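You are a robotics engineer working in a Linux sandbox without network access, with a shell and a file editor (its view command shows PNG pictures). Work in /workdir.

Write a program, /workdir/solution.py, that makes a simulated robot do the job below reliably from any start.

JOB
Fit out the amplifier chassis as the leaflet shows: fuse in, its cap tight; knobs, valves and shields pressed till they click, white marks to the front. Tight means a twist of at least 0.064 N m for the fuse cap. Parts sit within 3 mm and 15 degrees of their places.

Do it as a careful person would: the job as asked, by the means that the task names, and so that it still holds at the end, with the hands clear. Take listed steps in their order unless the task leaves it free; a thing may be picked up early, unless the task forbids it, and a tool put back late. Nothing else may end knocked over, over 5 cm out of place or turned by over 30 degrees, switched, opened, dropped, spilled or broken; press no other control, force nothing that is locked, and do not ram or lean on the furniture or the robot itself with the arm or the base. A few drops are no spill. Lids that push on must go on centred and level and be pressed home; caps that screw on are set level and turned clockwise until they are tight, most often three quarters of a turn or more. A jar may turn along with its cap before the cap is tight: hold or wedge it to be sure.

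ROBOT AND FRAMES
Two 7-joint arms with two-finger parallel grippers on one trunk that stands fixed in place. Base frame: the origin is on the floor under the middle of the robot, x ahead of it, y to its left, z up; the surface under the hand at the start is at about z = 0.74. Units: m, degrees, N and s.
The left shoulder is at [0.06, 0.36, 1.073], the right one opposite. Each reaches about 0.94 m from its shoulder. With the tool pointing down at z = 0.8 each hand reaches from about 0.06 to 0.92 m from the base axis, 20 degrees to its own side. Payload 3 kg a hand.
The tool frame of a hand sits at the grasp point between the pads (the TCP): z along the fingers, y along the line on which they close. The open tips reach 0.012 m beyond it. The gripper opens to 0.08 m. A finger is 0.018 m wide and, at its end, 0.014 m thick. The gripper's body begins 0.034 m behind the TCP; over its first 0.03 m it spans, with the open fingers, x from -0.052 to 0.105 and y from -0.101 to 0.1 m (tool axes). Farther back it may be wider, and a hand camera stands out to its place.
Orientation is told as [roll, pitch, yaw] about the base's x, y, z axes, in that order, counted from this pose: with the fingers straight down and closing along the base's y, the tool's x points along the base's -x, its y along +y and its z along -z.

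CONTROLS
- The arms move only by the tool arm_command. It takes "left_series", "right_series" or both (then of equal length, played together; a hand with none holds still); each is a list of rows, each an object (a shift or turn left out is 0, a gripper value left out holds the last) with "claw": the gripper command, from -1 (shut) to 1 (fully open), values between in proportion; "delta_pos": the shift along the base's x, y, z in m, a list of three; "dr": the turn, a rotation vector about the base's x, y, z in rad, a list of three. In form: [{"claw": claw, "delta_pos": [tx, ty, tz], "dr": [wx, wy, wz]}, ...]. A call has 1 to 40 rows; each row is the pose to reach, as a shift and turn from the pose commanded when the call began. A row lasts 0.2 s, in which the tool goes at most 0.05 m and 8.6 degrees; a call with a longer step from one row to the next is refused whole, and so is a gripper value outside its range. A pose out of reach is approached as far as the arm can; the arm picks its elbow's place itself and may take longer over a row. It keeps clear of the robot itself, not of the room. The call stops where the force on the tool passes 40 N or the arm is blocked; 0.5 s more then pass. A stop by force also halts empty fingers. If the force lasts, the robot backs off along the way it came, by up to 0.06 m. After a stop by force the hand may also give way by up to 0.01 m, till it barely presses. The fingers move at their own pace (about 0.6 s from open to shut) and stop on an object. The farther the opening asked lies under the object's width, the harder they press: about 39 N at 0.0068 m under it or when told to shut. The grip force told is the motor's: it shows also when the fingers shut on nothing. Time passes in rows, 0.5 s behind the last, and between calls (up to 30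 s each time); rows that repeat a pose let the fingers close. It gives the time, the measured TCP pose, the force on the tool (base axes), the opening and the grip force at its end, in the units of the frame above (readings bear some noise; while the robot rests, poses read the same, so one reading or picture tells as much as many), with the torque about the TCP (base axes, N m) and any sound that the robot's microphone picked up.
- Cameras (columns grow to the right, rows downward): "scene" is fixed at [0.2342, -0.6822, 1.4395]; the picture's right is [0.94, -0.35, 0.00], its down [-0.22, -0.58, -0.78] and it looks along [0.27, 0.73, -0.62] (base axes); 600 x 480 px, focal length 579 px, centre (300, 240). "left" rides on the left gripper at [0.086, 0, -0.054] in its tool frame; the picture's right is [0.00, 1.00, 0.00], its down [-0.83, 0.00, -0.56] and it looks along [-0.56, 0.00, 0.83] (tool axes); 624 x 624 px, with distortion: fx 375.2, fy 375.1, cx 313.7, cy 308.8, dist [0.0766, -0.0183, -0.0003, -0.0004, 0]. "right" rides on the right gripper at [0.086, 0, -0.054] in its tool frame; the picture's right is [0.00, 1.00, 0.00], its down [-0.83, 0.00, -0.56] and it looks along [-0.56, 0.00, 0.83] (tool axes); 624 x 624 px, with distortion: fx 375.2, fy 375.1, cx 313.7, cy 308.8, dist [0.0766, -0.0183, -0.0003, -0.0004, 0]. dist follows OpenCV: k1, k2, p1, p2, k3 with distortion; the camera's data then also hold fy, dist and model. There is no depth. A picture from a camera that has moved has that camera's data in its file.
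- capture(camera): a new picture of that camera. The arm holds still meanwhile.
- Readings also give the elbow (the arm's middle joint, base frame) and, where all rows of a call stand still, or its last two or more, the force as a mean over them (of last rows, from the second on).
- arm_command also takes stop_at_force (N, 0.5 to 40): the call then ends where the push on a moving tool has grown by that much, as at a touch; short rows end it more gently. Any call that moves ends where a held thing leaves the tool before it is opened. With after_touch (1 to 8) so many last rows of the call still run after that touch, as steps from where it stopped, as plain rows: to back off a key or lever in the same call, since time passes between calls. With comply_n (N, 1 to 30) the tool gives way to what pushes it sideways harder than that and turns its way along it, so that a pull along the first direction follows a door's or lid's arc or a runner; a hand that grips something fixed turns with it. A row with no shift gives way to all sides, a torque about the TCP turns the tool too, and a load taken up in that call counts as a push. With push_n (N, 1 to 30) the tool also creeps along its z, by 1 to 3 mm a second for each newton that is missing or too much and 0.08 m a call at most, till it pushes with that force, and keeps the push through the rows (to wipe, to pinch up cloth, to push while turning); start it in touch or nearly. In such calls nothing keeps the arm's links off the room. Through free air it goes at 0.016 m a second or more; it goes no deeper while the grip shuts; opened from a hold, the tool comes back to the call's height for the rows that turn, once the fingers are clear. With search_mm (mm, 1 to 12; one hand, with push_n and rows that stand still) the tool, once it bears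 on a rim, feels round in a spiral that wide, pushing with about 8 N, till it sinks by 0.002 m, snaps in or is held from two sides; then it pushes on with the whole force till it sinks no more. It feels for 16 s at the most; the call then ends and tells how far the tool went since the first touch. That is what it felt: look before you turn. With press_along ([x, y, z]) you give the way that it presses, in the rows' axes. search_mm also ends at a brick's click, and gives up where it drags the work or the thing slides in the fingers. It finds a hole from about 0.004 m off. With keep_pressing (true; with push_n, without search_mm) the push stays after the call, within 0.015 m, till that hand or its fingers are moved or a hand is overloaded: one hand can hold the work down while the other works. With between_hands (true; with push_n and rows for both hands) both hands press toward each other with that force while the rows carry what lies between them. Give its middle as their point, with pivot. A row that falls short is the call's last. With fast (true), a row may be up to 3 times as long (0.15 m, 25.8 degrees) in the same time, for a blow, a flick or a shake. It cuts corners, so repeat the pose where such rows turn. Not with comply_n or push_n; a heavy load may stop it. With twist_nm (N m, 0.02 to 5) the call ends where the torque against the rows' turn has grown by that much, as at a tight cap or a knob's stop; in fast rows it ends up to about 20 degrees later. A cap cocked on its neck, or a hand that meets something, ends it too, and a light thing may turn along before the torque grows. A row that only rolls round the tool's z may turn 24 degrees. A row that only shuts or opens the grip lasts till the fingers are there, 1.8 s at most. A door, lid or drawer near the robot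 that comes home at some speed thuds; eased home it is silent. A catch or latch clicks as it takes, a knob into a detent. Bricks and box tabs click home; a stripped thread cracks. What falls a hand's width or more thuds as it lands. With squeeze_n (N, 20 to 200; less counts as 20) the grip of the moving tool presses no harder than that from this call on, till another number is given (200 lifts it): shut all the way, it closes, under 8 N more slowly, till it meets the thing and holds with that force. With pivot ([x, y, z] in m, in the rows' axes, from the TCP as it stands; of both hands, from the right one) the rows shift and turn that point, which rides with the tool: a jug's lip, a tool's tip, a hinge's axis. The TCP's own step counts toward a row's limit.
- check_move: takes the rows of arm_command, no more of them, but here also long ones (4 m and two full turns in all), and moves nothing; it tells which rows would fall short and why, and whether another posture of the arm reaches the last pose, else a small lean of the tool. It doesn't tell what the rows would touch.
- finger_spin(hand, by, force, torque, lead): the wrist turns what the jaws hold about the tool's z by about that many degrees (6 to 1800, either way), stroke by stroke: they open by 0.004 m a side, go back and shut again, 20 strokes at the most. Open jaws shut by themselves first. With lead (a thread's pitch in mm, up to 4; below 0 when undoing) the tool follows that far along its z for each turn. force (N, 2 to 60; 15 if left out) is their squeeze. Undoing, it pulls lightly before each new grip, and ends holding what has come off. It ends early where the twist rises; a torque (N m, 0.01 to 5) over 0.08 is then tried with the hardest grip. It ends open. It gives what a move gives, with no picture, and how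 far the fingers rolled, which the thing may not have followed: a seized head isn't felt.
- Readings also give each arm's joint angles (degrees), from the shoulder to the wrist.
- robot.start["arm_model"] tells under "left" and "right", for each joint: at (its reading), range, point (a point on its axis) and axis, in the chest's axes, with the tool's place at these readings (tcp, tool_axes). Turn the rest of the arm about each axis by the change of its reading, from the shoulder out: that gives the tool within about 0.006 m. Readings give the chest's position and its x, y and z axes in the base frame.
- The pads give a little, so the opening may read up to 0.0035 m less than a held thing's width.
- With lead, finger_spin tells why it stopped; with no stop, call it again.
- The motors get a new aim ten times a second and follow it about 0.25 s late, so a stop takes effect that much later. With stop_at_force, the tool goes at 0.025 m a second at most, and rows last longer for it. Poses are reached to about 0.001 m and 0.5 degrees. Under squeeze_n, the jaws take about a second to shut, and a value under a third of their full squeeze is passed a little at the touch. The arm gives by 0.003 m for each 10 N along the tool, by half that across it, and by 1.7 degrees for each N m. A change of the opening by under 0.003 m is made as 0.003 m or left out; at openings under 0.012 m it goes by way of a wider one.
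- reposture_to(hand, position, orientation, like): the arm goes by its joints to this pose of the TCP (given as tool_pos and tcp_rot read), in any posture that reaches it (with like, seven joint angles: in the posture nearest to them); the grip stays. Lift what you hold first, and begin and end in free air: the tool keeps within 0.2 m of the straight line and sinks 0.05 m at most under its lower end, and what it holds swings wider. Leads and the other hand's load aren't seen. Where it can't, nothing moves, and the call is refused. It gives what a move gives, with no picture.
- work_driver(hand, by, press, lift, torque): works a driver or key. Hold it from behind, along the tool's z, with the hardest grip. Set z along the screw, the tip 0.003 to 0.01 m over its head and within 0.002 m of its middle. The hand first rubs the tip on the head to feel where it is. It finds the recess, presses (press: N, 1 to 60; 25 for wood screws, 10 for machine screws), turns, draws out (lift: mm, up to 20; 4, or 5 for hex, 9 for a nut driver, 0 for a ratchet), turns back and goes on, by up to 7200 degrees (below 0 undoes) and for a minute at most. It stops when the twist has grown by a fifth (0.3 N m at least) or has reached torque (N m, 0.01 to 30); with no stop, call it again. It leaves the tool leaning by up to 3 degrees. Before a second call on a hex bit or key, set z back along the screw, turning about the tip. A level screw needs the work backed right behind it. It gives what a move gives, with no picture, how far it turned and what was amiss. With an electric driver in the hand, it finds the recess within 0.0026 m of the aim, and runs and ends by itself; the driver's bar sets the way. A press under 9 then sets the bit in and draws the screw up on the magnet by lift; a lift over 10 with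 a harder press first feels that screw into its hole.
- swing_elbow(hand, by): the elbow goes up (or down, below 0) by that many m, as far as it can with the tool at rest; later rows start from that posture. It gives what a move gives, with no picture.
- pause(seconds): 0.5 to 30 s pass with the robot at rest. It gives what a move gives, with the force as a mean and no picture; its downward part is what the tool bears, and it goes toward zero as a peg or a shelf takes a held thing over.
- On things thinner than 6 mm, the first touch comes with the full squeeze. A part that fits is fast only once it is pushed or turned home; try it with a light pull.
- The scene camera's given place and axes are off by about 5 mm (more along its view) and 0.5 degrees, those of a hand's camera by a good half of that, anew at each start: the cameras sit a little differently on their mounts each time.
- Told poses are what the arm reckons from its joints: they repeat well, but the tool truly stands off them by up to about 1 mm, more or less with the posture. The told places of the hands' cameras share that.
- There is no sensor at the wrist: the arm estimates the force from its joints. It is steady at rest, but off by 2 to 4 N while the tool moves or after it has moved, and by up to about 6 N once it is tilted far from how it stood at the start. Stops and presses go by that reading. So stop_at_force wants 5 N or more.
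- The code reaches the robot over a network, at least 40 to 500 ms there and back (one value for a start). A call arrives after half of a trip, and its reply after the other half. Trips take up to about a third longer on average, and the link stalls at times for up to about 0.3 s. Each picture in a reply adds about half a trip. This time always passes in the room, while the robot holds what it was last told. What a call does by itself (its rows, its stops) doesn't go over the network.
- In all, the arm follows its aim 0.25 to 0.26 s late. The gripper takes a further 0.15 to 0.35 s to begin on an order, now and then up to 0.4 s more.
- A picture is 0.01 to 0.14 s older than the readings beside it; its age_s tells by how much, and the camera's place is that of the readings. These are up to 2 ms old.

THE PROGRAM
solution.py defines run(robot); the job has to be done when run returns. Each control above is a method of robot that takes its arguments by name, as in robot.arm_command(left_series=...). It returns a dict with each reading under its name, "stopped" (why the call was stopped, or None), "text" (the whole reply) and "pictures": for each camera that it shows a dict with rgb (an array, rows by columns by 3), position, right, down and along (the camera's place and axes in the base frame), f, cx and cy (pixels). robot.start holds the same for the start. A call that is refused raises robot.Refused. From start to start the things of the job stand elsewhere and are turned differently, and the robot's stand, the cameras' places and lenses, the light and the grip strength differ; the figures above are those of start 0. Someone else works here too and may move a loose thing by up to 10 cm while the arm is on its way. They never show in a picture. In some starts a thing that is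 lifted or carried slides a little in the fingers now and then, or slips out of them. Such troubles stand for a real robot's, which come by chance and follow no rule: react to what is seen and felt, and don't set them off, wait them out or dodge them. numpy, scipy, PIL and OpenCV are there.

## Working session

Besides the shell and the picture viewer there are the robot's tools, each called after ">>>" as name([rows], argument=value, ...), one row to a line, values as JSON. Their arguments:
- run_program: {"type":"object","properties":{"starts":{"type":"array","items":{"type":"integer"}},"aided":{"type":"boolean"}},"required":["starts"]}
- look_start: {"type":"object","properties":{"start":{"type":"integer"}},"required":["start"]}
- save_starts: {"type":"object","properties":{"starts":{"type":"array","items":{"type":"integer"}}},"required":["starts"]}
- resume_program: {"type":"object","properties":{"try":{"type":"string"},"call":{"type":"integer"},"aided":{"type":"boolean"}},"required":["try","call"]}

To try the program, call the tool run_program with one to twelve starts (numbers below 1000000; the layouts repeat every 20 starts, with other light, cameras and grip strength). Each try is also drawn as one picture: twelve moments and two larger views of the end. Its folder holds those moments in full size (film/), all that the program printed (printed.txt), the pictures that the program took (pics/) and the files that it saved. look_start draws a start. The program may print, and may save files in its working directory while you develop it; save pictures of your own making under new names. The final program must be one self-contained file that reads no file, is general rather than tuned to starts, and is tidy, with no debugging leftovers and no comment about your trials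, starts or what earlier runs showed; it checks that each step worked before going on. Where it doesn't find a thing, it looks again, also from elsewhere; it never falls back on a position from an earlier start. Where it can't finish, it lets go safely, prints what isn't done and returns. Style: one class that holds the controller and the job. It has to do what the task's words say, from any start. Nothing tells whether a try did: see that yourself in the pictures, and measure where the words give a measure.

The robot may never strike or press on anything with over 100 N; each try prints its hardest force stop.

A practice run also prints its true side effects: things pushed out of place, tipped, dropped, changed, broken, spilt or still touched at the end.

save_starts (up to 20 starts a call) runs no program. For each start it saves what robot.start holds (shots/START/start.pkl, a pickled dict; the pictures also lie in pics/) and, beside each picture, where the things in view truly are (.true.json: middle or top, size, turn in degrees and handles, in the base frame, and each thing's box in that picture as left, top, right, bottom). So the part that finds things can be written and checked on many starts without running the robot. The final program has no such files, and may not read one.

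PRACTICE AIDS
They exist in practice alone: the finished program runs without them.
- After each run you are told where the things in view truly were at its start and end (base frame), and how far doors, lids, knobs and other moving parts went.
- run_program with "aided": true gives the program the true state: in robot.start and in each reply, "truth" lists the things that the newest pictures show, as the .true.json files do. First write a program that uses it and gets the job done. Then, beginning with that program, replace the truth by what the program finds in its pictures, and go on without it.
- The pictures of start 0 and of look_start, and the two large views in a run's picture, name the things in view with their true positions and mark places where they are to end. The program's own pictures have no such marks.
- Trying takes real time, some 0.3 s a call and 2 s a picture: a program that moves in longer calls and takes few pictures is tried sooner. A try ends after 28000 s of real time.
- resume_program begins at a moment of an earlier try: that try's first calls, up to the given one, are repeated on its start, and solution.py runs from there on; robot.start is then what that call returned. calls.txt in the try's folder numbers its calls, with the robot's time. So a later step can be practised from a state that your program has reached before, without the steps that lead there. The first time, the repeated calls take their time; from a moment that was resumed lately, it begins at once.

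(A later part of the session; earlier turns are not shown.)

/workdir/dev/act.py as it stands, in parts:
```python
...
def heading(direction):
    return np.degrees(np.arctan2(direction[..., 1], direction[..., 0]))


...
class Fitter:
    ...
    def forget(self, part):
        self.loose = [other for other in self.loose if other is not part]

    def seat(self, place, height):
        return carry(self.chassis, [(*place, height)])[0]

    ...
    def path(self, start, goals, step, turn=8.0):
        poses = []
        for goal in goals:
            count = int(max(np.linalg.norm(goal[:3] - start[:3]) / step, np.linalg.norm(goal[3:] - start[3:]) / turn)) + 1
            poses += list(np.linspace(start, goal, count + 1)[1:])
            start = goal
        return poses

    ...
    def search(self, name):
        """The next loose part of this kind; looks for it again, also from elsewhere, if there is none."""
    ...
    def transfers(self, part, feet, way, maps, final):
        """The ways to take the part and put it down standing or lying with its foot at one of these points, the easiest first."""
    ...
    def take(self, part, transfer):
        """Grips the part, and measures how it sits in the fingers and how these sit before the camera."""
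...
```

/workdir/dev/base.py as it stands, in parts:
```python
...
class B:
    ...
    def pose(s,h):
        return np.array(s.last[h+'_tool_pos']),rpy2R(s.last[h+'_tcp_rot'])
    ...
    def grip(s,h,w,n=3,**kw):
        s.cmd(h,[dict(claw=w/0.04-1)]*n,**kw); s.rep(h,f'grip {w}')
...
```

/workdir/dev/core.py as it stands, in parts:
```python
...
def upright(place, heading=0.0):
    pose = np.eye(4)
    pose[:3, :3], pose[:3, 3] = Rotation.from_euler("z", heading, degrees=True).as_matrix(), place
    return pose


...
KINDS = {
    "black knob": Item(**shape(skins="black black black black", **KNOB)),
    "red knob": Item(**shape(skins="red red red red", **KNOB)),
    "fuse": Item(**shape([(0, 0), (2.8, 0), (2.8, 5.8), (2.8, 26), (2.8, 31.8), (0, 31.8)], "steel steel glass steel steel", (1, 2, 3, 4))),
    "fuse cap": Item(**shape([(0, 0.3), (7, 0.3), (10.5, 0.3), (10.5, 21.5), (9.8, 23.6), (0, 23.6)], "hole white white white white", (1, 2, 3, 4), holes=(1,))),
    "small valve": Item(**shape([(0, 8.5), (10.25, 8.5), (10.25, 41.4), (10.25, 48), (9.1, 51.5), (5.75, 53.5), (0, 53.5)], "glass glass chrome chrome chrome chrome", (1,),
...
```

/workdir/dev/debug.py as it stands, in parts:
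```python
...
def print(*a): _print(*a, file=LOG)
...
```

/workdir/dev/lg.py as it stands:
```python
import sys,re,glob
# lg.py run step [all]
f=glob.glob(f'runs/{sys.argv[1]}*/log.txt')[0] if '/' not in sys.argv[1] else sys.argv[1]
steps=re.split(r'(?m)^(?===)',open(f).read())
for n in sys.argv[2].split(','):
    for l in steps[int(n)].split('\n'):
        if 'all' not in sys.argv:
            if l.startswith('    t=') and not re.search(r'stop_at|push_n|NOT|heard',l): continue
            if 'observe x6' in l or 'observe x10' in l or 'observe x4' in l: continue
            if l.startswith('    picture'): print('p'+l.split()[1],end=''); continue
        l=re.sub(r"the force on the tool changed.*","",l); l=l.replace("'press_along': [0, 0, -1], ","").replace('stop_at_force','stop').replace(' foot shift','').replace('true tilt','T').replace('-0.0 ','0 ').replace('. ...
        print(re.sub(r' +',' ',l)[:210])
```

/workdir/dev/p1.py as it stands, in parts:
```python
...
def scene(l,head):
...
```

```bash
cd /workdir && for r in 182 183 187 189 191 195; do echo "## $r"; python dev/lg.py 028_start$r 13 | cut -c1-200 | head -24; done
```

```text
## 182
== rectifier (0.048, -0.052)
 plan 2.7s rectifier rel [-123.7 -226.6 792. ] tilt 0 mark 148 | err [-0.7 1.7 -0. ] T 0 mark 145 right cost 1.7 standing final True [564.3 -307.3 821.5 | 0 0 40.0] -> [737.2 -133.9 875 | 0 0 72.0]
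p81 observe x1 q 0.71 rectifier rel [-123.5 -228. 792. ] tilt 0 mark 142 | err [-0.5 0.3 -0. ] T 0 mark 145
p82 observe x1 q 0.72 rectifier rel [-123.1 -227.8 792. ] tilt 0 mark 144 | err [-0.1 0.5 0. ] T 0 mark 145
 observe x2 q 0.72 rectifier rel [-123.1 -227.8 792. ] tilt 0 mark 144 | err [-0.1 0.5 -0. ] T 0 mark 145
 t=765.5 r n5 [565.3 -308.8 821.2 | 0 0 40.0] err [-1.6 -0.9 -0.2 | 0.1 -0.1 0.2] F [1.5, -0.8, 0.0] Tz 0.05 w 0.04 {'stop': 10} 
p83 took lens 0.02 lean -0.1 rectifier rel [-122.8 -227.1 791.7] tilt 0.4 mark 143 | err [ 0.1 1.2 -1.3] T 0 mark 145
p84 track q 0.56 [ 0. 0. -0.] lean -0.1->-0.1 spin 12.1 rectifier rel [ 45.8 -52.1 868.9] tilt 0.5 mark 168 | err [-1. 1. -1.1] T 0 mark -178
 ticks 6 shift [0.16 0.95] yaw -0.02 
p85 track q 0.48 [-0.16 0. -0. ] lean -0.1->-0.1 spin -3.1 rectifier rel [ 46.8 -52.4 869.5] tilt 0.5 mark -177 | err [-0.4 1. -1.5] T 0 mark -166
 ticks 5 shift [ 0.13 -0.04] yaw -0.17 
 t=776.4 r n13 [738 -135.6 874.5 | 0 -0.1 85.9] err [-0.7 0.5 7.6 | 0.1 -0.1 0.0] F [3.0, -0.7, 0.0] Tz -0.23 w 0.0259 {'stop': 6} ["stopped in row 12 (right hand): 
 t=778.3 r n5 [737.3 -135.1 882.1 | 0.1 -0.2 85.9] err [0.3 -0.3 -8 | -0.2 -0.2 0.1] F [4.6, 0.2, 2.7] Tz -0.24 w 0.0259 {'push_n': 8} NOT
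 entered True foot 803.6
 t=781.5 r n3 [737.6 -135.4 914.2 | -0.1 -0.5 86.0] err [-1.4 -0.5 -3.5 | -0.1 0 -0.1] F [2.8, -0.2, 0.2] Tz -0.15 w 0.0339 NOT
p86 ticks 7 shift [ 0.11 -0.03] yaw -0.04 
 seated True q 0.46 dz 0.1 rectifier rel [ 48. -52. 845.6] tilt 0 mark -176 | err [-0. 0.3 -0.4] T 0 mark -169
 t=791.6 r n22 [738.7 -132.9 878 | 0 0 20.0] err [1.3 -0.1 20.4 | 0.2 -0.2 0.2] F [4.6, -0.8, 2.6] Tz -0.13 w 0 {'stop': 28} ['heard: snap', "stopped in row 19 (right hand): 

## 183
== rectifier (0.048, -0.052)
 plan 2.6s rectifier rel [-126. -227. 792.] tilt 0 mark 150 | err [-0.5 0.3 0. ] T 0 mark 145 right cost 1.7 standing final True [464.5 -107.7 821.5 | 0 0 40.0] -> [638.8 67 875 | 0 0 69.5]
p91 observe x1 q 0.74 rectifier rel [-125.6 -227.4 792. ] tilt 0 mark 148 | err [-0.1 -0. -0. ] T 0 mark 145
p92 observe x1 q 0.75 rectifier rel [-125. -227.5 792. ] tilt 0 mark 143 | err [ 0.5 -0.1 -0. ] T 0 mark 145
 observe x2 q 0.75 rectifier rel [-125.3 -227.4 792. ] tilt 0 mark 145 | err [ 0.2 -0.1 -0. ] T 0 mark 145
 t=985.6 r n5 [465.3 -107.2 820.9 | 0 0 40.0] err [-1.1 0.2 -0.4 | 0.1 -0.1 -0.2] F [-1.3, -0.6, 0.4] Tz 0.09 w 0.0393 {'stop': 10} ['stops so far: 1, the hardest at 40 N'] 
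p93 took lens 0.06 lean -0.2 rectifier rel [-125.7 -225.7 791.7] tilt 0.4 mark 138 | err [-0.1 0.6 -1.3] T 1 mark 145
p94 track q 0.44 [ 0.49 -0. -0. ] lean -0.2->-0.2 spin 3.2 rectifier rel [ 47.4 -51.9 869.5] tilt 0.4 mark 176 | err [-0.7 0.1 -1.5] T 1 mark -173
 ticks 5 shift [-1.3 1.05] yaw -0.02 
p95 track q 0.44 [-0.17 0. 0. ] lean -0.2->-0.2 spin 0.3 rectifier rel [ 47.5 -51.4 869.1] tilt 0.4 mark 179 | err [-0.9 0.7 -0.9] T 1 mark -170
 ticks 4 shift [-0.25 0.09] yaw -0.24 
 t=998.3 r n13 [637.3 67 874.8 | 0 -0.2 85.0] err [-0.4 0.6 0 | 0.1 -0.2 -0.3] F [0.3, -1.6, -0.3] Tz 0.18 w 0.026 {'stop': 6} ['stops so far: 1, the hardest at 40 N'] 
 entered True foot 804.0
p96 ticks 7 shift [0.13 0.02] yaw -0.07 
 seated True q 0.54 dz 0.5 rectifier rel [ 48. -52. 846.] tilt 0 mark -174 | err [-0.6 0.2 -0. ] T 0 mark -170
 t=1011.9 r n22 [636.7 68.6 877.7 | 0 -5 0.0] err [0 0.3 21 | 0.1 -0.2 0.0] F [0.6, -1.5, 2.3] Tz 0.04 w 0 {'stop': 28} ['heard: snap', 'stops so far: 1, the hardest at 40 N', "stopped in row 19 (righ

## 187
== rectifier (0.048, -0.052)
 plan 2.4s rectifier rel [-123.6 -226.9 792. ] tilt 0 mark 152 | err [ 0.9 -0.2 -0. ] T 0 mark 145 right cost 1.4 standing final True [515.9 -258.2 821.5 | 0 0 40.0] -> [687.5 -83.3 875 | 0 0 68.2]
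p82 observe x1 q 0.72 rectifier rel [-124. -226.8 792. ] tilt 0 mark 139 | err [ 0.4 -0.1 0. ] T 0 mark 145
p83 observe x1 q 0.64 rectifier rel [-124.2 -226.3 792. ] tilt 0 mark 142 | err [ 0.3 0.4 -0. ] T 0 mark 145
 observe x2 q 0.68 rectifier rel [-124.1 -226.4 792. ] tilt 0 mark 141 | err [ 0.4 0.3 -0. ] T 0 mark 145
 plan 0.9s rectifier rel [-124.1 -226.4 792. ] tilt 0 mark 141 | err [ 0.4 0.3 -0. ] T 0 mark 145 right cost 1.4 standing final True [515.4 -257.7 821.5 | 0 0 30.0] -> [687.5 -83.3 875 | 0 0 68.8]
p84 observe x1 q 0.75 rectifier rel [-124.1 -227.4 792. ] tilt 0 mark 139 | err [ 0.3 -0.7 -0. ] T 0 mark 145
p85 observe x1 q 0.73 rectifier rel [-124.5 -225.2 792. ] tilt 0 mark 151 | err [-0. 1.5 -0. ] T 0 mark 145
 observe x2 q 0.71 rectifier rel [-124.7 -225.6 792. ] tilt 0 mark 149 | err [-0.2 1.1 -0. ] T 0 mark 145
 t=661.2 r n5 [515.2 -257.9 821.6 | 0 0 30.0] err [-0.8 0 0.2 | 0.1 -0.2 0.0] F [1.6, 2.1, 2.2] Tz 0.18 w 0.0396 {'stop': 10} 
p86 took lens -0.16 lean -0.3 rectifier rel [-124.1 -225.2 792.2] tilt 0.4 mark 149 | err [ 0.4 0.5 -0.8] T 1 mark 145
p87 track q 0.55 [-0.1 0. 0. ] lean -0.3->-0.3 spin -0.4 rectifier rel [ 46.4 -51.8 869.2] tilt 0.4 mark -179 | err [-0.2 1.9 -0.8] T 1 mark 176
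 ticks 5 shift [0.32 0.42] yaw -0.11 
 t=669.6 r n13 [687 -84.2 875.2 | 0 -0.3 60.6] err [-0.1 0.4 0.1 | 0.1 -0.5 0.1] F [3.3, 3.3, 1.5] Tz 0.19 w 0.026 {'stop': 6} 
 entered True foot 804.1
p88 ticks 7 shift [0.25 0.58] yaw -0.02 
 seated True q 0.52 dz 0.9 rectifier rel [ 48. -52. 846.4] tilt 0 mark 180 | err [ 0. -0.3 0.4] T 0 mark 177
 t=680.2 r n22 [688 -82.8 877.8 | 0 0 0.0] err [-0.2 0.7 20.4 | 0.2 -0.3 0.1] F [0.8, 1.4, 5.3] Tz -0.01 w 0 {'stop': 28} ['heard: snap', "stopped in row 18 (right hand): 

## 189
== rectifier (0.048, -0.052)
 plan 2.9s rectifier rel [-123.7 -228.3 792. ] tilt 0 mark 145 | err [0.9 0.4 0. ] T 0 mark 145 right cost 2.6 standing final True [615.9 -257.6 821.5 | 0 0 30.0] -> [787.7 -81.5 875 | 0 0 64.9]
p73 observe x1 q 0.80 rectifier rel [-123.6 -228.1 792. ] tilt 0 mark 142 | err [ 0.9 0.5 -0. ] T 0 mark 145
p74 observe x1 q 0.85 rectifier rel [-124.2 -227.4 792. ] tilt 0 mark 148 | err [ 0.4 1.3 -0. ] T 0 mark 145
 observe x2 q 0.82 rectifier rel [-124.3 -226.8 792. ] tilt 0 mark 153 | err [ 0.3 1.9 -0. ] T 0 mark 145
 t=619.9 r n5 [615.2 -255.9 821.7 | 0 0 30.0] err [-0.1 1.7 0.5 | -0.4 0.1 0.0] F [2.4, -1.4, 0.8] Tz 0.01 w 0.0398 {'stop': 10} 
p75 took lens -0.11 lean 0.1 rectifier rel [-123.1 -224.5 792.2] tilt 0.6 mark 149 | err [ 1.5 2.2 -1.8] T 3 mark 145
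p76 track q 0.62 [0.3 0. 0. ] lean 0.1->0.1 spin 3.3 rectifier rel [ 47.3 -50.7 870. ] tilt 0.5 mark 177 | err [ 0. 2.8 -1. ] T 2 mark 176
 ticks 6 shift [0.94 0.66] yaw 0.10 
p77 track q 0.71 [0.16 0. 0. ] lean 0.1->0.1 spin 2 rectifier rel [ 48. -50.8 869.7] tilt 0.5 mark 178 | err [ 0.7 2.5 -1.3] T 2 mark -180
 ticks 7 shift [-0.02 -0.04] yaw 0.20 
 t=630.7 r n13 [788.2 -81.3 874.8 | 0 0.1 66.8] err [-0.4 1.3 -0.3 | -0.1 0 -0.1] F [-0.6, 1.3, 0.5] Tz 0.06 w 0.0262 {'stop': 6} 
 entered True foot 803.7
p78 ticks 7 shift [-0.05 -0.13] yaw 0.19 
 seated True q 0.68 dz 0.7 rectifier rel [ 48. -52. 846.2] tilt 0 mark -173 | err [-0.2 1.2 0.2] T 0 mark -178
 t=642.3 r n22 [786.1 -81.6 877.9 | 0 -10 20.0] err [0.9 1.4 22.3 | -0.6 -0.1 0.0] F [-0.7, -0.1, 3.8] Tz -0.07 w 0 {'stop': 28} ['heard: snap', "stopped in row 20 (right hand): 

## 191
== rectifier (0.048, -0.052)
 plan 2.3s rectifier rel [-126.2 -228. 792. ] tilt 0 mark 154 | err [ 0.7 -0.5 -0. ] T 0 mark 145 right cost 2.7 standing final True [565.7 -158.5 821.5 | 0 0 40.0] -> [739.4 18 875 | 0 0 66.5]
p85 observe x1 q 0.59 rectifier rel [-127.4 -227.5 792. ] tilt 0 mark 142 | err [-0.5 -0. 0. ] T 0 mark 145
p86 observe x1 q 0.62 rectifier rel [-127.6 -227.6 792. ] tilt 0 mark 146 | err [-0.7 -0.1 0. ] T 0 mark 145
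 observe x2 q 0.61 rectifier rel [-127.5 -227.6 792. ] tilt 0 mark 144 | err [-0.6 -0.1 0. ] T 0 mark 145
 plan 0.8s rectifier rel [-127.5 -227.6 792. ] tilt 0 mark 144 | err [-0.6 -0.1 0. ] T 0 mark 145 right cost 2.6 standing final True [564.4 -158.1 821.5 | 0 0 30.0] -> [739.4 18 875 | 0 0 65.8]
p87 observe x1 q 0.69 rectifier rel [-127.6 -227.9 792. ] tilt 0 mark 141 | err [-0.7 -0.4 -0. ] T 0 mark 145
p88 observe x1 q 0.63 rectifier rel [-128. -227.2 792. ] tilt 0 mark 149 | err [-1.1 0.3 -0. ] T 0 mark 145
 observe x2 q 0.65 rectifier rel [-127.9 -227.1 792. ] tilt 0 mark 148 | err [-1.1 0.4 -0. ] T 0 mark 145
 t=600.2 r n5 [564.5 -157.2 821.1 | 0 0 30.0] err [1 -0.1 0.6 | 0.3 -0.1 0.2] F [0.1, 0.2, -0.7] Tz 0.17 w 0.0397 {'stop': 10} 
p89 took lens -0.22 lean 0 rectifier rel [-127.2 -227.4 792. ] tilt 0.4 mark 149 | err [-0.3 0.1 -1. ] T 0 mark 145
p90 track q 0.58 [0.1 0. 0. ] lean -0.0->0 spin 0.5 rectifier rel [ 48.8 -52.8 869.6] tilt 0.4 mark 180 | err [-1.8 0.2 -0.4] T 0 mark 176
 ticks 4 shift [-2.11 -0.51] yaw 0.02 
p91 track q 0.58 [-0.08 0. -0. ] lean -0.0->0 spin 0 rectifier rel [ 48.3 -52.3 869.5] tilt 0.4 mark -180 | err [-1.6 0.1 -0.5] T 0 mark 177
 ticks 5 shift [0.17 0.36] yaw -0.01 
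 t=609.5 r n13 [738 18.1 874.6 | 0 0 61.4] err [0.7 -0.6 0.3 | 0.4 -0.2 0.3] F [-0.2, 3.6, -0.4] Tz 0.21 w 0.0262 {'stop': 6} 
 entered True foot 804.3
p92 ticks 7 shift [-0.03 -0.21] yaw 0.06 
 seated True q 0.41 dz 0.6 rectifier rel [ 48. -52. 846.1] tilt 0 mark 180 | err [-0.7 0.6 0.1] T 0 mark 177
 t=620.2 r n22 [736.3 17 877.5 | 0 -10 30.0] err [1.1 0 22.5 | 0.3 -0.2 0.2] F [0.2, 0.7, 1.3] Tz 0.05 w 0 {'stop': 28} ['heard: snap', "stopped in row 20 (right hand): 

## 195
== rectifier (0.048, -0.052)
 plan 3.4s rectifier rel [-124.9 -228.7 792. ] tilt 0 mark 151 | err [ 1.2 -1. 0. ] T 0 mark 145 right cost 1.9 standing final True [566.2 -259 821.5 | 0 0 40.0] -> [738.9 -82.1 875 | 0 0 68.8]
p70 observe x1 q 0.80 rectifier rel [-126.2 -228.9 792. ] tilt 0 mark 142 | err [-0.1 -1.2 0. ] T 0 mark 145
p71 observe x1 q 0.69 rectifier rel [-125.7 -228.5 792. ] tilt 0 mark 146 | err [ 0.4 -0.8 0. ] T 0 mark 145
 observe x2 q 0.75 rectifier rel [-125.8 -228.7 792. ] tilt 0 mark 145 | err [ 0.3 -0.9 0. ] T 0 mark 145
 t=602.5 r n5 [565.3 -258.6 821.4 | 0 0 40.0] err [-0.3 -0.2 0.1 | 0.1 0 -0.1] F [0.4, -2.0, 0.5] Tz -0.05 w 0.0398 {'stop': 10} 
p72 took lens 0.03 lean 0 rectifier rel [-125.2 -228.5 792.1] tilt 0.4 mark 146 | err [ 0.9 0.2 -0.9] T 0 mark 145
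p73 track q 0.67 [-0.01 0. -0. ] lean -0.0->0 spin -0.5 rectifier rel [ 47. -52.9 869.6] tilt 0.5 mark -179 | err [-0.1 -0. -0.4] T 0 mark 178
 ticks 6 shift [-0.75 -1.04] yaw 0.12 
 t=611.6 r n13 [738.2 -82.9 875.2 | 0 0 73.2] err [0.4 -0.3 0.1 | 0.3 0.1 0.3] F [-1.1, -0.9, 0.0] Tz -0.01 w 0.0258 {'stop': 6} 
 entered True foot 804.1
p74 ticks 7 shift [ 0.14 -0.05] yaw 0.08 
 seated True q 0.55 dz 0.2 rectifier rel [ 48. -52. 845.7] tilt 0 mark 173 | err [-0.7 -0.2 -0.3] T 0 mark 178
 t=622.6 r n22 [737.2 -83 877.8 | 0 -5 20.0] err [1.4 -0.4 21.2 | 0.1 0.1 0.0] F [-0.2, -0.4, 1.6] Tz -0.06 w 0 {'stop': 28} ['heard: snap', "stopped in row 17 (right hand): 
```

```bash
cd /workdir && cat > dev/p2.py <<'E'
import sys; sys.path.insert(0,'dev')
from p1 import *
for l in map(int,sys.argv[1:]):
    me=scene(l,0)
    for name,k in KINDS.items():
        for place in k.places:
            part=me.search(name)
            if name in('rectifier','power valve','small valve'):
                maps=me.maps(part)
                tr=me.transfers(part,[me.seat(place,k.release)],'standing',maps,True)
                best={}
                for t in tr:
                    a=round(np.degrees(np.arctan2(t.grip[1,0],t.grip[0,0])))
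                    best.setdefault(a,t)
                print(l,name,round(heading(part.pose[:3,0])),' '.join(f"{a}:{t.cost:.1f}({t.hand[0]}{t.take[4]:.0f})" for a,t in sorted(best.items()) if abs(a)<125))
            part.pose=upright(me.seat(place,k.home),180); me.forget(part); me.fitted.append(part)
E
python dev/p2.py 2 9 15
```

```text
2 small valve -180 -120:3.9(l0) -119:5.8(l15) -110:4.8(l0) -109:5.9(l15) -100:4.7(l0) -99:7.7(l-20) -90:4.6(l0) -81:4.9(l-20) -80:4.3(l0) -71:4.2(l-20) -70:2.8(l-5) -62:3.5(l-20) -61:4.3(r15) -60:1.8(r0) -52:3.0(l-20) -51:2.5(r15) -50:1.0(r0) -42:2.9(l-20) -41:2.4(r15) -40:0.6(r0) -32:2.8(l-20) -31:2.7(r15) -30:0.5(r0) -23:4.6(r-30) -21:2.7(l-20) -20:0.4(r0) -12:4.5(r-30) -11:2.6(l-20) -10:0.2(r0) 0:0.1(r0) 10:0.2(r0) 11:2.6(r-20) 12:4.5(l-30) 20:0.4(r0) 21:2.7(r-20) 23:4.6(r-30) 30:0.5(r0) 31:3.6(l15) 32:2.8(r-20) 34:5.7(r-30) 40:0.6(r0) 41:3.6(l15) 42:2.9(r-20) 50:0.7(r0) 51:3.5(l15) 52:3.0(r-20) 60:1.1(r0) 61:5.0(l15) 62:3.5(r-20) 70:2.0(r-5) 71:4.1(r-20) 80:3.3(r0) 81:4.7(r-20) 90:3.6(r0) 100:3.7(r0) 109:5.0(r15) 110:3.9(r0) 119:5.0(r15) 120:3.0(r0)
2 small valve 150 -120:3.6(l0) -119:6.4(l15) -118:8.1(l-20) -110:3.5(l0) -109:5.4(l15) -100:3.4(l0) -90:3.3(l0) -80:3.9(l0) -71:4.9(l15) -70:3.3(l0) -62:4.8(l-20) -61:5.5(l15) -60:2.7(l0) -52:4.3(l-20) -51:5.1(l15) -50:2.3(l0) -42:4.2(l-20) -41:5.0(l15) -40:1.3(l-5) -34:8.4(r-30) -32:3.1(l-20) -31:5.9(l15) -30:1.1(l0) -23:7.6(r-30) -21:3.0(l-20) -20:2.0(l0) -12:6.8(r-30) -11:3.9(l-20) -10:1.9(l0) 0:1.8(l0) 10:1.8(l0) 11:3.7(l-20) 12:6.9(r-30) 20:1.8(l0) 21:5.2(l-20) 23:8.2(r-30) 30:0.8(l0) 31:4.0(l15) 32:3.7(l-20) 34:7.1(l-30) 40:0.9(l0) 41:3.9(l15) 42:3.9(r-20) 44:6.8(r-30) 50:1.0(l0) 51:2.9(l15) 60:1.6(l0) 61:3.2(l15) 62:6.0(r-20) 70:2.5(r0) 71:4.0(l15) 73:6.0(r-30) 80:3.1(r0) 81:4.6(r-20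) 90:3.4(r0) 99:5.0(r-20) 100:3.7(r-5) 109:6.2(r-20) 110:4.6(r0) 119:7.2(r15) 120:4.8(r0)
2 small valve -165 -47:6.4(l-20) -39:8.2(l-30) -37:5.3(l-20) -36:5.8(l15) -35:2.8(l0) -28:6.6(l-30) -26:4.2(l15) -25:1.2(l0) -17:7.0(l-30) -16:3.6(l-20) -15:1.1(l0) -6:6.5(l-30) -5:3.6(l-20) 45:5.6(l0)
2 rectifier 145 -75:6.0(r15) -65:3.4(r0) -55:3.5(r0) -49:10.7(l-30) -47:7.1(r-20) -45:4.5(r0) -39:9.4(l-30) -37:6.7(r-20) -28:7.5(r-30) 35:3.2(r-5) 36:8.2(r15) 39:7.2(r-30) 45:3.1(r0) 46:8.3(r15) 47:5.4(r-20) 49:7.3(r-30) 55:1.7(r0) 56:8.4(r15) 57:4.2(r-20) 59:6.2(r-30) 65:1.3(r0) 66:3.7(r-20) 68:6.7(r-30) 75:1.9(r0) 76:4.3(r-20) 77:7.3(r-30) 85:2.5(r0) 86:7.7(r-30) 94:7.9(r-30) 95:3.6(r0) 103:8.1(r-30) 104:6.2(r-20) 105:3.7(r0) 114:6.5(r-20) 115:3.8(r0)
2 power valve -180 -90:6.8(r15) -81:7.3(r-20) -80:4.9(r0) -71:5.4(r15) -70:3.9(r0) -61:4.8(r15) -60:2.0(r0) -54:7.9(l-30) -52:4.8(r-20) -51:3.5(r15) -50:1.6(r0) -44:6.6(l-30) -42:3.4(r-20) -41:4.6(r15) -40:1.4(r0) -32:3.1(r-20) -30:1.3(r0) -23:4.6(r-30) -21:2.8(r-20) -20:1.2(r0) -12:4.5(r-30) -11:2.6(r-20) -10:1.1(r0) 0:1.0(r0) 10:1.1(r0) 11:2.6(r-20) 12:4.5(r-30) 20:1.2(r0) 21:2.7(r-20) 30:1.3(r0) 32:2.8(r-20) 40:1.4(r0) 42:2.9(r-20) 50:1.6(r0) 52:3.0(r-20) 60:2.0(r0) 62:3.5(r-20) 70:3.1(r-10) 71:4.1(r-20) 80:4.2(r0) 81:4.9(r-20) 90:4.5(r0) 99:6.8(r-20) 100:4.6(r0) 109:5.6(r15) 110:4.7(r0) 118:7.5(r-20) 120:3.8(r0)
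2 power valve -160 -90:3.9(r0) -80:3.2(r0) -71:3.9(r15) -70:2.3(r0) -61:3.4(r15) -60:1.5(r0) -51:4.1(r15) -50:1.0(r0) -41:6.7(r15) -40:1.9(r0) -31:8.2(r15) -30:3.3(r0) 30:3.5(r0) 32:5.5(r-20) 34:7.4(r-30) 40:1.3(r-5) 41:5.9(r15) 42:4.1(r-20) 44:6.0(r-30) 50:1.3(r0) 51:5.0(r15) 52:3.2(r-20) 54:5.3(r-30) 60:1.7(r0) 61:4.3(r15) 62:3.7(r-20) 63:5.7(r-30) 70:2.3(r0) 71:4.3(r-20) 73:6.3(r-30) 80:2.9(r0) 81:4.9(r-20) 90:3.2(r0) 99:5.6(r-20) 100:3.3(r0) 109:5.9(r-20) 110:3.4(r0) 118:6.3(r-20) 120:3.5(r0)
9 small valve -180 -120:4.3(l0) -119:6.0(l15) -110:5.1(l0) -109:6.1(l15) -100:5.0(l0) -99:8.1(l-20) -90:4.9(l0) -81:5.3(l-20) -80:4.6(l0) -71:4.6(l-20) -70:3.2(l-5) -62:3.9(l-20) -61:6.5(r15) -60:2.4(l0) -52:3.3(l-20) -51:5.1(r15) -50:2.0(l0) -44:6.9(r-30) -42:3.1(l-20) -41:5.1(r15) -40:1.9(l0) -34:6.0(r-30) -32:3.0(l-20) -30:1.8(l0) -23:5.5(r-30) -21:2.9(l-20) -20:1.6(l0) -12:4.5(l-30) -11:2.8(l-20) -10:1.5(l0) 0:1.4(l0) 10:1.5(l0) 11:3.1(l-20) 12:4.7(r-30) 20:1.6(l0) 21:3.2(r-20) 23:4.7(r-30) 30:1.8(l0) 32:3.2(r-20) 34:5.7(r-30) 40:1.9(l0) 41:4.0(l15) 42:3.3(r-20) 44:5.8(r-30) 50:2.0(l0) 51:3.9(l15) 52:3.4(r-20) 54:6.1(r-30) 60:2.6(l0) 61:5.2(l15) 62:3.9(r-20) 63:6.6(r-30) 70:3.8(r-5) 71:4.6(r-20) 73:6.2(r-30) 80:5.5(r-5) 81:5.4(r-20) 90:5.9(r0) 100:6.0(r0) 110:6.1(r0) 120:5.2(r0)
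9 small valve 150 -120:4.0(l0) -119:6.7(l15) -118:8.6(l-20) -110:3.9(l0) -109:5.7(l15) -100:3.8(l0) -90:3.6(l0) -80:4.3(l0) -71:5.3(l15) -70:3.7(l0) -62:4.8(l-20) -60:3.1(l0) -52:4.3(l-20) -50:2.7(l0) -42:4.2(l-20) -40:1.7(l-5) -32:3.1(l-20) -30:1.5(l0) -21:3.0(l-20) -20:2.4(l0) -11:3.9(l-20) -10:2.3(l0) 0:2.1(l0) 10:2.1(l0) 11:3.7(l-20) 12:8.3(r-30) 20:2.1(l0) 21:5.3(l-20) 23:9.6(r-30) 30:1.1(l0) 31:4.5(l15) 32:4.0(l-20) 34:7.1(l-30) 40:1.3(l0) 41:4.4(l15) 42:4.3(l-20) 44:7.8(r-30) 50:1.4(l0) 51:3.4(l15) 60:1.8(l0) 61:3.6(l15) 62:7.5(r-20) 70:2.7(l0) 71:4.3(l15) 73:6.9(r-30) 80:3.7(l0) 81:6.4(r-20) 90:6.3(r-10) 99:7.3(r-20) 100:6.5(r-10) 109:8.8(r-20)
9 small valve -165 -47:6.4(l-20) -39:8.2(l-30) -37:5.3(l-20) -36:6.9(l15) -35:3.3(l0) -28:6.6(l-30) -26:4.7(l-20) -25:1.7(l0) -17:7.0(l-30) -16:3.6(l-20) -15:1.6(l0) -6:6.5(l-30) -5:3.6(l-20) 45:6.1(l0)
9 rectifier 145 -65:4.8(r0) -55:4.9(r0) -49:10.9(l-30) -47:8.1(r-20) -45:5.9(r0) -39:8.2(r-30) -37:7.5(r-20) -28:7.7(r-30) 35:4.3(r-5) 39:7.2(r-30) 45:4.3(r0) 47:5.6(r-20) 49:7.3(r-30) 55:3.0(r0) 57:4.5(r-20) 59:6.2(r-30) 65:2.6(r0) 66:4.2(r-20) 68:6.9(r-30) 75:3.2(r0) 76:5.0(r-20) 77:7.7(r-30) 85:3.8(r0) 86:8.4(r-30) 94:8.9(r-30) 95:4.9(r0) 103:9.3(r-30) 104:7.4(r-20) 105:5.0(r0) 114:7.8(r-20) 115:5.1(r0)
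9 power valve -180 -54:8.0(l-30) -44:6.7(l-30) -34:6.6(l-30) -32:4.5(r-20) -21:4.2(r-20) -12:5.4(r-30) -11:3.9(r-20) -10:2.9(r-10) 0:2.8(r-10) 10:2.8(r-10) 11:3.7(r-20) 12:5.1(r-30) 20:2.9(r-10) 21:3.8(r-20) 30:3.0(r-10) 32:3.9(r-20) 40:3.1(r-10) 42:4.0(r-20) 50:3.3(r-10) 52:4.2(r-20) 60:3.8(r-10) 62:4.8(r-20) 70:4.4(r-10) 71:5.5(r-20) 81:6.2(r-20) 90:7.7(r-20)
9 power valve -160 -90:6.6(r15) -80:6.3(r15) -71:5.7(r15) -60:4.2(r-5) -50:3.7(r-5) -40:4.6(r-5) -30:5.9(r-5) 30:5.0(r-5) 32:6.0(r-20) 34:7.5(r-30) 40:2.6(r-5) 42:4.7(r-20) 44:6.1(r-30) 50:2.7(r-5) 52:3.9(r-20) 54:5.5(r-30) 60:3.2(r-5) 62:4.5(r-20) 63:6.1(r-30) 70:3.8(r-5) 71:5.2(r-20) 73:6.8(r-30) 80:4.4(r-5) 81:6.0(r-20) 90:4.8(r-5) 99:7.3(r-20) 100:5.0(r-5) 109:7.9(r-20) 110:5.3(r-5) 119:9.0(r15)
15 small valve -180 -120:3.4(l0) -119:5.2(l15) -110:4.3(l0) -109:5.2(l15) -100:4.2(l0) -99:7.2(l-20) -90:4.1(l0) -81:5.7(l-20) -80:3.7(l0) -71:5.1(l-20) -70:2.3(l-5) -62:3.5(l-20) -61:5.0(r15) -60:1.5(l0) -52:3.0(l-20) -51:3.5(r15) -50:1.1(l0) -42:2.9(l-20) -41:3.5(r15) -40:1.0(l0) -32:2.8(l-20) -31:3.7(l15) -30:0.9(l0) -21:2.7(l-20) -20:0.8(l0) -11:2.6(l-20) -10:0.7(l0) 0:0.6(l0) 10:0.7(l0) 11:2.6(l-20) 12:4.5(r-30) 20:0.8(l0) 21:2.7(l-20) 23:4.6(r-30) 30:0.9(l0) 31:3.1(l15) 32:2.8(l-20) 34:5.7(r-30) 40:1.0(l0) 41:3.1(l15) 42:2.9(r-20) 44:5.8(r-30) 50:1.1(l0) 51:3.0(l15) 52:3.0(r-20) 54:6.1(r-30) 60:1.8(l0) 61:4.4(l15) 62:3.5(r-20) 63:6.6(r-30) 70:2.6(r-5) 71:4.1(r-20) 73:6.1(r-30) 80:4.0(r0) 81:4.7(r-20) 90:4.4(r0) 100:4.5(r0) 109:6.0(r15) 110:4.6(r0) 119:5.8(r15) 120:3.7(r0)
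15 small valve 150 -120:3.1(l0) -119:5.8(l15) -118:7.7(l-20) -110:3.0(l0) -109:4.9(l15) -100:2.9(l0) -90:2.8(l0) -80:3.4(l0) -71:4.4(l15) -70:2.8(l0) -62:4.8(l-20) -61:4.9(l15) -60:2.2(l0) -52:4.3(l-20) -51:4.6(l15) -50:1.8(l0) -41:4.5(l15) -40:1.2(l-5) -31:5.4(l15) -30:0.6(l0) -21:5.8(l15) -20:1.5(l0) -10:1.4(l0) 0:1.3(l0) 10:1.3(l0) 11:3.7(l-20) 12:7.7(r-30) 20:1.3(l0) 21:5.2(l15) 23:8.2(l-30) 30:0.3(l0) 31:3.6(l15) 32:3.7(l-20) 34:7.1(l-30) 40:0.4(l0) 41:3.5(l15) 42:3.9(l-20) 44:6.8(l-30) 50:0.5(l0) 51:2.4(l15) 60:1.0(l0) 61:2.7(l15) 62:6.3(l-20) 70:1.9(l0) 71:3.5(l15) 73:6.1(r-30) 80:2.9(l0) 81:5.1(r-20) 90:4.6(r-5) 99:5.7(r-20) 100:4.7(r-5) 109:7.1(r-20) 110:5.8(r0) 120:5.9(r0)
15 small valve -165 -47:7.9(l-20) -37:6.3(l-20) -36:5.2(l15) -35:2.8(l0) -28:6.6(l-30) -26:3.6(l15) -25:1.2(l0) -17:7.0(l-30) -16:3.6(l-20) -15:1.1(l0) -6:6.5(l-30) -5:3.6(l-20) 45:5.6(l0)
15 rectifier 145 -105:7.6(l-10) -95:9.8(l-10) -85:9.2(l-5) -75:8.5(l-5) -65:4.0(r0) -55:4.0(r0) -49:9.4(l-30) -47:7.3(r-20) -45:5.0(r0) -39:8.1(l-30) -37:6.8(r-20) -28:7.5(r-30) 35:3.4(r-5) 36:8.6(r15) 39:7.2(r-30) 45:3.4(r0) 46:8.7(r15) 47:5.4(r-20) 49:7.3(r-30) 55:2.1(r0) 56:8.8(r15) 57:4.2(r-20) 59:6.2(r-30) 65:1.7(r0) 66:3.7(r-20) 68:6.7(r-30) 75:2.3(r0) 76:4.3(r-20) 77:7.3(r-30) 85:2.8(r0) 86:7.7(r-30) 94:7.9(r-30) 95:4.0(r0) 103:8.4(r-30) 104:6.4(r-20) 105:4.1(r0) 114:6.8(r-20) 115:4.2(r0) 124:9.8(r15)
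15 power valve -180 -99:10.2(l-30) -90:8.2(l-20) -81:6.5(l-20) -80:5.6(r0) -73:9.7(l-30) -71:6.0(r15) -70:4.5(r0) -61:5.3(r15) -60:2.6(r0) -54:7.1(l-30) -52:5.3(r-20) -51:4.0(r15) -50:2.0(r0) -44:5.9(l-30) -42:4.0(r-20) -40:1.9(r0) -34:5.8(l-30) -32:3.6(r-20) -30:1.8(r0) -23:4.9(r-30) -21:3.3(r-20) -20:1.7(r0) -12:4.6(r-30) -11:3.1(r-20) -10:1.6(r0) 0:1.5(r0) 10:1.6(r0) 11:2.8(r-20) 12:4.5(r-30) 20:1.7(r0) 21:2.9(r-20) 30:1.8(r0) 32:3.0(r-20) 40:1.9(r0) 42:3.1(r-20) 50:2.0(r0) 52:3.3(r-20) 60:2.4(r0) 62:3.9(r-20) 70:3.5(r-10) 71:4.6(r-20) 80:4.6(r0) 81:5.3(r-20) 90:5.0(r0) 99:7.1(r-20) 100:5.1(r0) 109:6.1(r15) 110:5.2(r0) 118:7.9(r-20) 120:4.3(r0)
15 power valve -160 -90:5.6(r15) -80:3.8(r0) -71:4.3(r15) -70:2.8(r0) -61:3.7(r15) -60:1.9(r0) -51:4.5(r15) -50:1.5(r0) -41:7.0(r15) -40:2.3(r0) -31:8.6(r15) -30:3.7(r0) 30:4.0(r0) 32:5.5(r-20) 34:7.4(r-30) 40:1.7(r-5) 42:4.1(r-20) 44:6.0(r-30) 50:1.7(r0) 52:3.2(r-20) 54:5.3(r-30) 60:2.1(r0) 62:3.7(r-20) 63:5.7(r-30) 70:2.7(r0) 71:4.3(r-20) 73:6.3(r-30) 80:3.3(r0) 81:5.0(r-20) 90:3.6(r0) 99:5.9(r-20) 100:3.7(r0) 109:6.2(r-20) 110:3.8(r0) 118:6.6(r-20) 120:4.0(r0)
```

```bash
cd /workdir && cat > dev/sm.py <<'E'
import re,glob,sys,collections
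rows=collections.defaultdict(list)
for r in sys.argv[1:]:
  for f in sorted(glob.glob(f'runs/{r}*/log.txt')):
    yaw=0
    for l in open(f):
        m=re.match(r'\s+t=\S+ \w n\d+ \[[^|]*\| (\S+) (\S+) (\S+)\]',l)
        if m: yaw=float(m[3])
        m=re.match(r'\s+seated (\w+) q (\S+) dz (\S+) (.*) rel .* mark (\S+) \| err .* mark (\S+)',l)
        if m and m[4] not in('fuse','fuse cap'):
            w=lambda a:(a+180)%360-180
            rows[m[4].split()[-1] if 'knob' in m[4] else m[4]].append((round(w(yaw)),round(w(float(m[5])-float(m[6]))),round(w(float(m[6])-180))))
for k,v in rows.items(): print(k,' '.join(f"{a}:{b}/{c}" for a,b,c in sorted(v)))
E
python dev/sm.py 028 027 026
```

```text
knob -101:0/1 -56:1/1 -54:0/4 -43:1/1 -36:1/-1 -16:1/0 -16:1/0 -15:2/0 -10:-1/0 -1:0/-1 -1:0/0 0:0/0 0:0/0 0:0/0 0:0/0 0:0/0 25:-1/3 30:-1/1 30:0/0 30:0/0 30:1/0 72:-1/-5 72:1/0 127:-1/1
small valve -17:3/-2 -16:0/-2 -16:0/-1 -15:0/-3 -15:0/0 -15:1/-1 -2:2/-2 -1:-3/7 -1:-1/6 0:-1/0 0:-1/0 1:-1/1 29:-1/-2 30:0/-1 30:1/-1 37:-4/-2 37:-2/-2 40:0/0
rectifier 61:3/-3 62:3/-3 67:5/2 73:-5/-2 85:-4/10 86:-7/11
power valve -38:-2/0 -1:-1/0 0:0/-1 0:0/0 0:0/0 1:-1/1 1:0/1 38:-1/-2 39:0/-1 39:1/1 42:-2/2 42:0/2
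```

```bash
cd /workdir && python dev/lg.py 028_start183 9 all | cut -c1-230 | tail -14; grep -n "t=85[0-9]" runs/028_start183/log.txt | cut -c1-700 | head
```

```text
 track q 0.82 [-0.05 0. 0. ] lean -0.3->-0.3 spin 0 small valve rel [ -7.4 110.8 850.5] tilt 0.4 mark 180 | err [ 0.7 -1.2 -0.5] T 0 mark 179
 ticks 7 shift [-0.61 0.1 ] yaw -0.18 
 t=845.2 l n11 [582.7 230.3 849.4 | 0 -0.3 -16.7] err [-0.6 0.5 -0.2 | 0 -0.1 0.1] F [1.0, -2.5, 1.6] Tz 0.16 w 0.0199 {'stop': 6} ["stopped in row 11 (left hand): 
 entered True foot 803.8
 t=847.2 l n1 [582.1 230.8 849.2 | 0 -0.4 -16.6] err [0 -0.1 0 | 0 0 0.0] F [0.4, -2.4, 1.6] Tz 0.16 w 0.0279 0.0281 
 t=848.8 l n3 [582.1 230.7 889.2 | 0 -0.4 -16.6] err [-0.2 0.6 -0.4 | 0 0 0.0] F [1.2, -2.9, 0.8] Tz 0.08 w 0.0279 
 picture 78 offset [ 0.68 -1.37 -0.52]
 ticks 7 shift [ 0.32 -0.2 ] yaw -0.16 
 seated True q 1.07 dz -0.3 small valve rel [ -6. 110. 830.4] tilt 0 mark -179 | err [ 0.9 -1.1 -0.6] T 0 mark 178
 t=851.6 l n2 [584.2 230.3 889 | 0 0 -10.0] err [-0.1 0.1 -0.2 | -0.2 0.1 -0.4] F [-1.8, -2.0, 0.9] Tz 0.05 w 0 0 
 t=852.8 l n1 [584.2 230.3 875 | 0 0 -10.0] err [-0.2 -0.2 -0.6 | -0.2 0.1 -0.4] F [1.9, -2.2, 3.0] Tz 0.07 w 0 
 t=856.3 l n22 [584.2 230.3 849 | 0 0 -10.0] err [0.7 -0.7 20.5 | 0 -0.1 -0.5] F [0.2, -2.4, 3.6] Tz 0.1 w 0.01 {'stop': 28} ['heard: snap', 'stops so far: 1, the hardest at 40 N', 'stopped in row 13 (left hand
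 t=857.7 l n2 [584.9 229.6 889.5 | 0 -0.1 -10.5] err [-0.5 0.7 0 | -0.1 0 0.1] F [0.7, -2.1, -0.8] Tz 0.04 w 0 ['stops so far: 1, the hardest at 40 N'] 

610:    t=851.6 l n2 [584.2 230.3 889.0 | 0.0 0.0 -10.0] err [-0.1 0.1 -0.2 | -0.2 0.1 -0.4] F [-1.8, -2.0, 0.9] Tz 0.05 w 0.0 0.0   
611:    t=852.8 l n1 [584.2 230.3 875.0 | 0.0 0.0 -10.0] err [-0.2 -0.2 -0.6 | -0.2 0.1 -0.4] F [1.9, -2.2, 3.0] Tz 0.07 w 0.0    
612:    t=856.3 l n22 [584.2 230.3 849.0 | 0.0 0.0 -10.0] err [0.7 -0.7 20.5 | 0.0 -0.1 -0.5] F [0.2, -2.4, 3.6] Tz 0.1 w 0.01  {'stop_at_force': 28} ['heard: snap', 'stops so far: 1, the hardest at 40 N', 'stopped in row 13 (left hand): the force on the tool passed its limit at 40 N (the readings are from after the stop); the commanded pose is now the measured one'] NOT
613:    t=857.7 l n2 [584.9 229.6 889.5 | 0.0 -0.1 -10.5] err [-0.5 0.7 -0.0 | -0.1 0.0 0.1] F [0.7, -2.1, -0.8] Tz 0.04 w 0.0   ['stops so far: 1, the hardest at 40 N'] 
```

```bash
cd /workdir && for f in runs/02[678]*/log.txt; do echo "$f: $(grep -o 'twist [0-9]*: .*' $f | sed 's/twist //; s/: /:/' | tr '\n' ' ' | cut -c1-420)"; done; python dev/lg.py 028_start189 6 all | grep -n -A12 "twist 60" | sed -n 1,24p | cut -c1-170
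```

```text
runs/028_start182/log.txt: 60:-0.01 60:-0.05 60:0.08 5:-0.12 60:0.06 60:0.15 60:0.06 5:0.11 3:0.01 60:0.00 60:-0.09 60:-0.29 5:0.22 3:0.02 60:-0.03 60:0.07 60:-0.14 5:0.34 3:0.01 60:0.01 60:0.15 60:-0.05 5:0.00 60:0.19 60:-0.01 60:0.15 5:0.01 60:-0.03 60:0.10 60:0.01 5:0.18 3:0.25 
runs/028_start183/log.txt: 60:0.00 60:0.00 60:0.02 5:0.00 60:0.03 60:-0.01 60:0.00 5:-0.01 60:0.11 60:0.06 60:-0.18 5:0.00 60:-0.10 60:0.00 60:0.65 5:0.07 60:0.41 60:0.31 60:0.58 5:0.01 60:0.30 60:0.37 60:0.34 5:0.00 60:0.36 60:0.45 60:0.30 5:0.02 60:0.12 60:0.41 60:0.15 5:0.00 60:0.40 60:0.44 60:0.25 5:-0.11 60:0.63 60:0.27 60:0.24 5:0.03 
runs/028_start187/log.txt: 60:-0.05 60:0.00 60:0.08 5:-0.02 60:-0.05 60:-0.04 60:-0.01 5:-0.01 60:-0.05 60:0.01 60:0.02 5:0.06 60:-0.05 60:0.06 60:0.34 5:0.01 60:0.57 60:0.49 60:0.41 5:0.14 3:0.12 
runs/028_start189/log.txt: 60:0.01 60:0.00 60:0.02 5:-0.01 60:0.00 60:-0.01 60:0.00 5:-0.04 60:-0.04 60:-0.06 60:-0.03 5:-0.01 60:-0.02 60:0.03 60:0.30 5:0.43 3:0.39 
runs/028_start191/log.txt: 60:0.16 60:-0.08 60:0.16 5:0.01 60:-0.17 60:-0.02 60:-0.03 5:0.00 60:-0.14 60:-0.01 60:0.09 5:-0.01 60:0.03 60:0.05 60:0.32 5:0.30 3:0.15 
runs/028_start195/log.txt: 60:0.00 60:0.07 60:0.00 5:0.00 60:-0.05 60:0.04 60:0.00 5:0.02 60:-0.02 60:-0.02 60:0.00 5:0.02 60:0.05 60:0.00 60:0.20 5:0.34 3:0.28 
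34: twist 60: 0.01
35- t=271.6 r n8 [734.3 -104 833.3 | 0 -5 10.0] err [0.2 1 0 | -0.2 0.1 0.2] F [2.5, -0.7, 0.2] Tz -0.14 w 0.0289 
36- t=273 r n1 [734.3 -104 833.3 | 0 -5 10.0] err [0.4 -0.3 -0.1 | -0.2 0.1 0.0] F [1.4, -3.8, 0.7] Tz -0.06 w 0.0201 0 
37- t=275.4 r n8 [734.3 -104 832.3 | 0 -5 -50.0] err [0.4 -0.5 0.7 | -0.2 0.1 0.2] F [-2.7, -3.5, 2.6] Tz -0.01 w 0.0201 
38- t=277.2 r n1 [734.3 -104 832.3 | 0 -5 -50.0] err [0.4 -0.5 0.8 | -0.1 0.1 0.2] F [1.0, 0.6, 0.2] Tz -0.01 w 0.0289 0.028999999999999998 
39: twist 60: 0.00
40- t=279.6 r n8 [734.3 -104 833.3 | 0 -5 10.0] err [0.1 0.9 0.4 | -0.2 -0.1 0.1] F [0.2, -1.0, -1.3] Tz -0.05 w 0.0289 
41- t=280.8 r n1 [734.3 -104 833.3 | 0 -5 10.0] err [0.4 -0.2 0.4 | -0.3 -0.1 -0.1] F [0.5, -3.4, -2.3] Tz -0.12 w 0.0204 0 
42- t=283.3 r n8 [734.3 -104 832.3 | 0 -5 -50.0] err [0.4 -0.3 1.2 | -0.2 -0.1 -0.1] F [-3.4, -5.7, 1.6] Tz 0.05 w 0.0204 
43- t=285.1 r n1 [734.3 -104 832.3 | 0 -5 -50.0] err [0.3 -0.3 1.3 | -0.1 -0.1 -0.1] F [-0.6, -1.5, -0.5] Tz 0.03 w 0.0292 0.028999999999999998 
44: twist 60: 0.02
45- t=287.5 r n8 [734.3 -104 833.3 | 0 -5 10.0] err [0.2 1.1 0 | -0.2 0 0.3] F [2.7, -1.6, 1.0] Tz 0.01 w 0.0292 
46- t=288.7 r n1 [734.3 -104 833.3 | 0 -5 10.0] err [0.2 -0.1 0.1 | -0.2 0 0.1] F [2.9, -3.2, -0.5] Tz 0 w 0.0197 0 
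47- t=289.7 r n1 [734.3 -104 833.2 | 0 -5 5.0] err [0.2 -0.1 0.2 | -0.2 0.1 0.0] F [-0.8, -4.2, 1.2] Tz 0.01 w 0.0197 
48- t=291.8 r n1 [734.3 -104 833.2 | 0 -5 5.0] err [0.2 -0.2 0.2 | -0.2 0.1 0.0] F [1.2, -0.3, 0.4] Tz 0.02 w 0.0289 0.028999999999999998 
49- twist 5: -0.01
50- t=292.8 r n1 [734.3 -104 833.3 | 0 -5 10.0] err [0.7 1 -0.1 | -0.2 0.1 0.1] F [-0.1, 0.4, -1.2] Tz -0.02 w 0.0289 
51- t=294.2 r n1 [734.3 -104 833.3 | 0 -5 10.0] err [1 0.1 0 | -0.2 0 0.0] F [-0.9, -1.5, -0.5] Tz 0 w 0.0197 0 
52- t=296.6 r n8 [734.3 -104 832.3 | 0 -5 -50.0] err [1.1 -0.8 0.9 | 0.1 -0.2 0.0] F [1.0, -4.2, 0.3] Tz 0.02 w 0.0197 
53- t=298.7 r n1 [734.3 -104 832.3 | 0 -5 -50.0] err [1 -0.8 0.9 | 0.1 -0.1 0.1] F [-0.1, 0.5, -1.3] Tz 0.02 w 0.0289 0.028999999999999998 
54: twist 60: 0.00
55- t=301.1 r n8 [734.3 -104 833.3 | 0 -5 10.0] err [0.2 0.5 0.4 | 0.1 0.1 0.2] F [-0.9, -1.9, -1.4] Tz -0.08 w 0.0289 
56- t=302.5 r n1 [734.3 -104 833.3 | 0 -5 10.0] err [0.5 -0.2 0.4 | 0 0.1 0.1] F [0.9, -3.5, -1.1] Tz -0.09 w 0.0201 0 
57- t=304.9 r n8 [734.3 -104 832.3 | 0 -5 -50.0] err [0.5 -0.3 1.1 | 0.2 0 -0.2] F [-1.8, -4.8, 3.5] Tz -0.1 w 0.0201 
```

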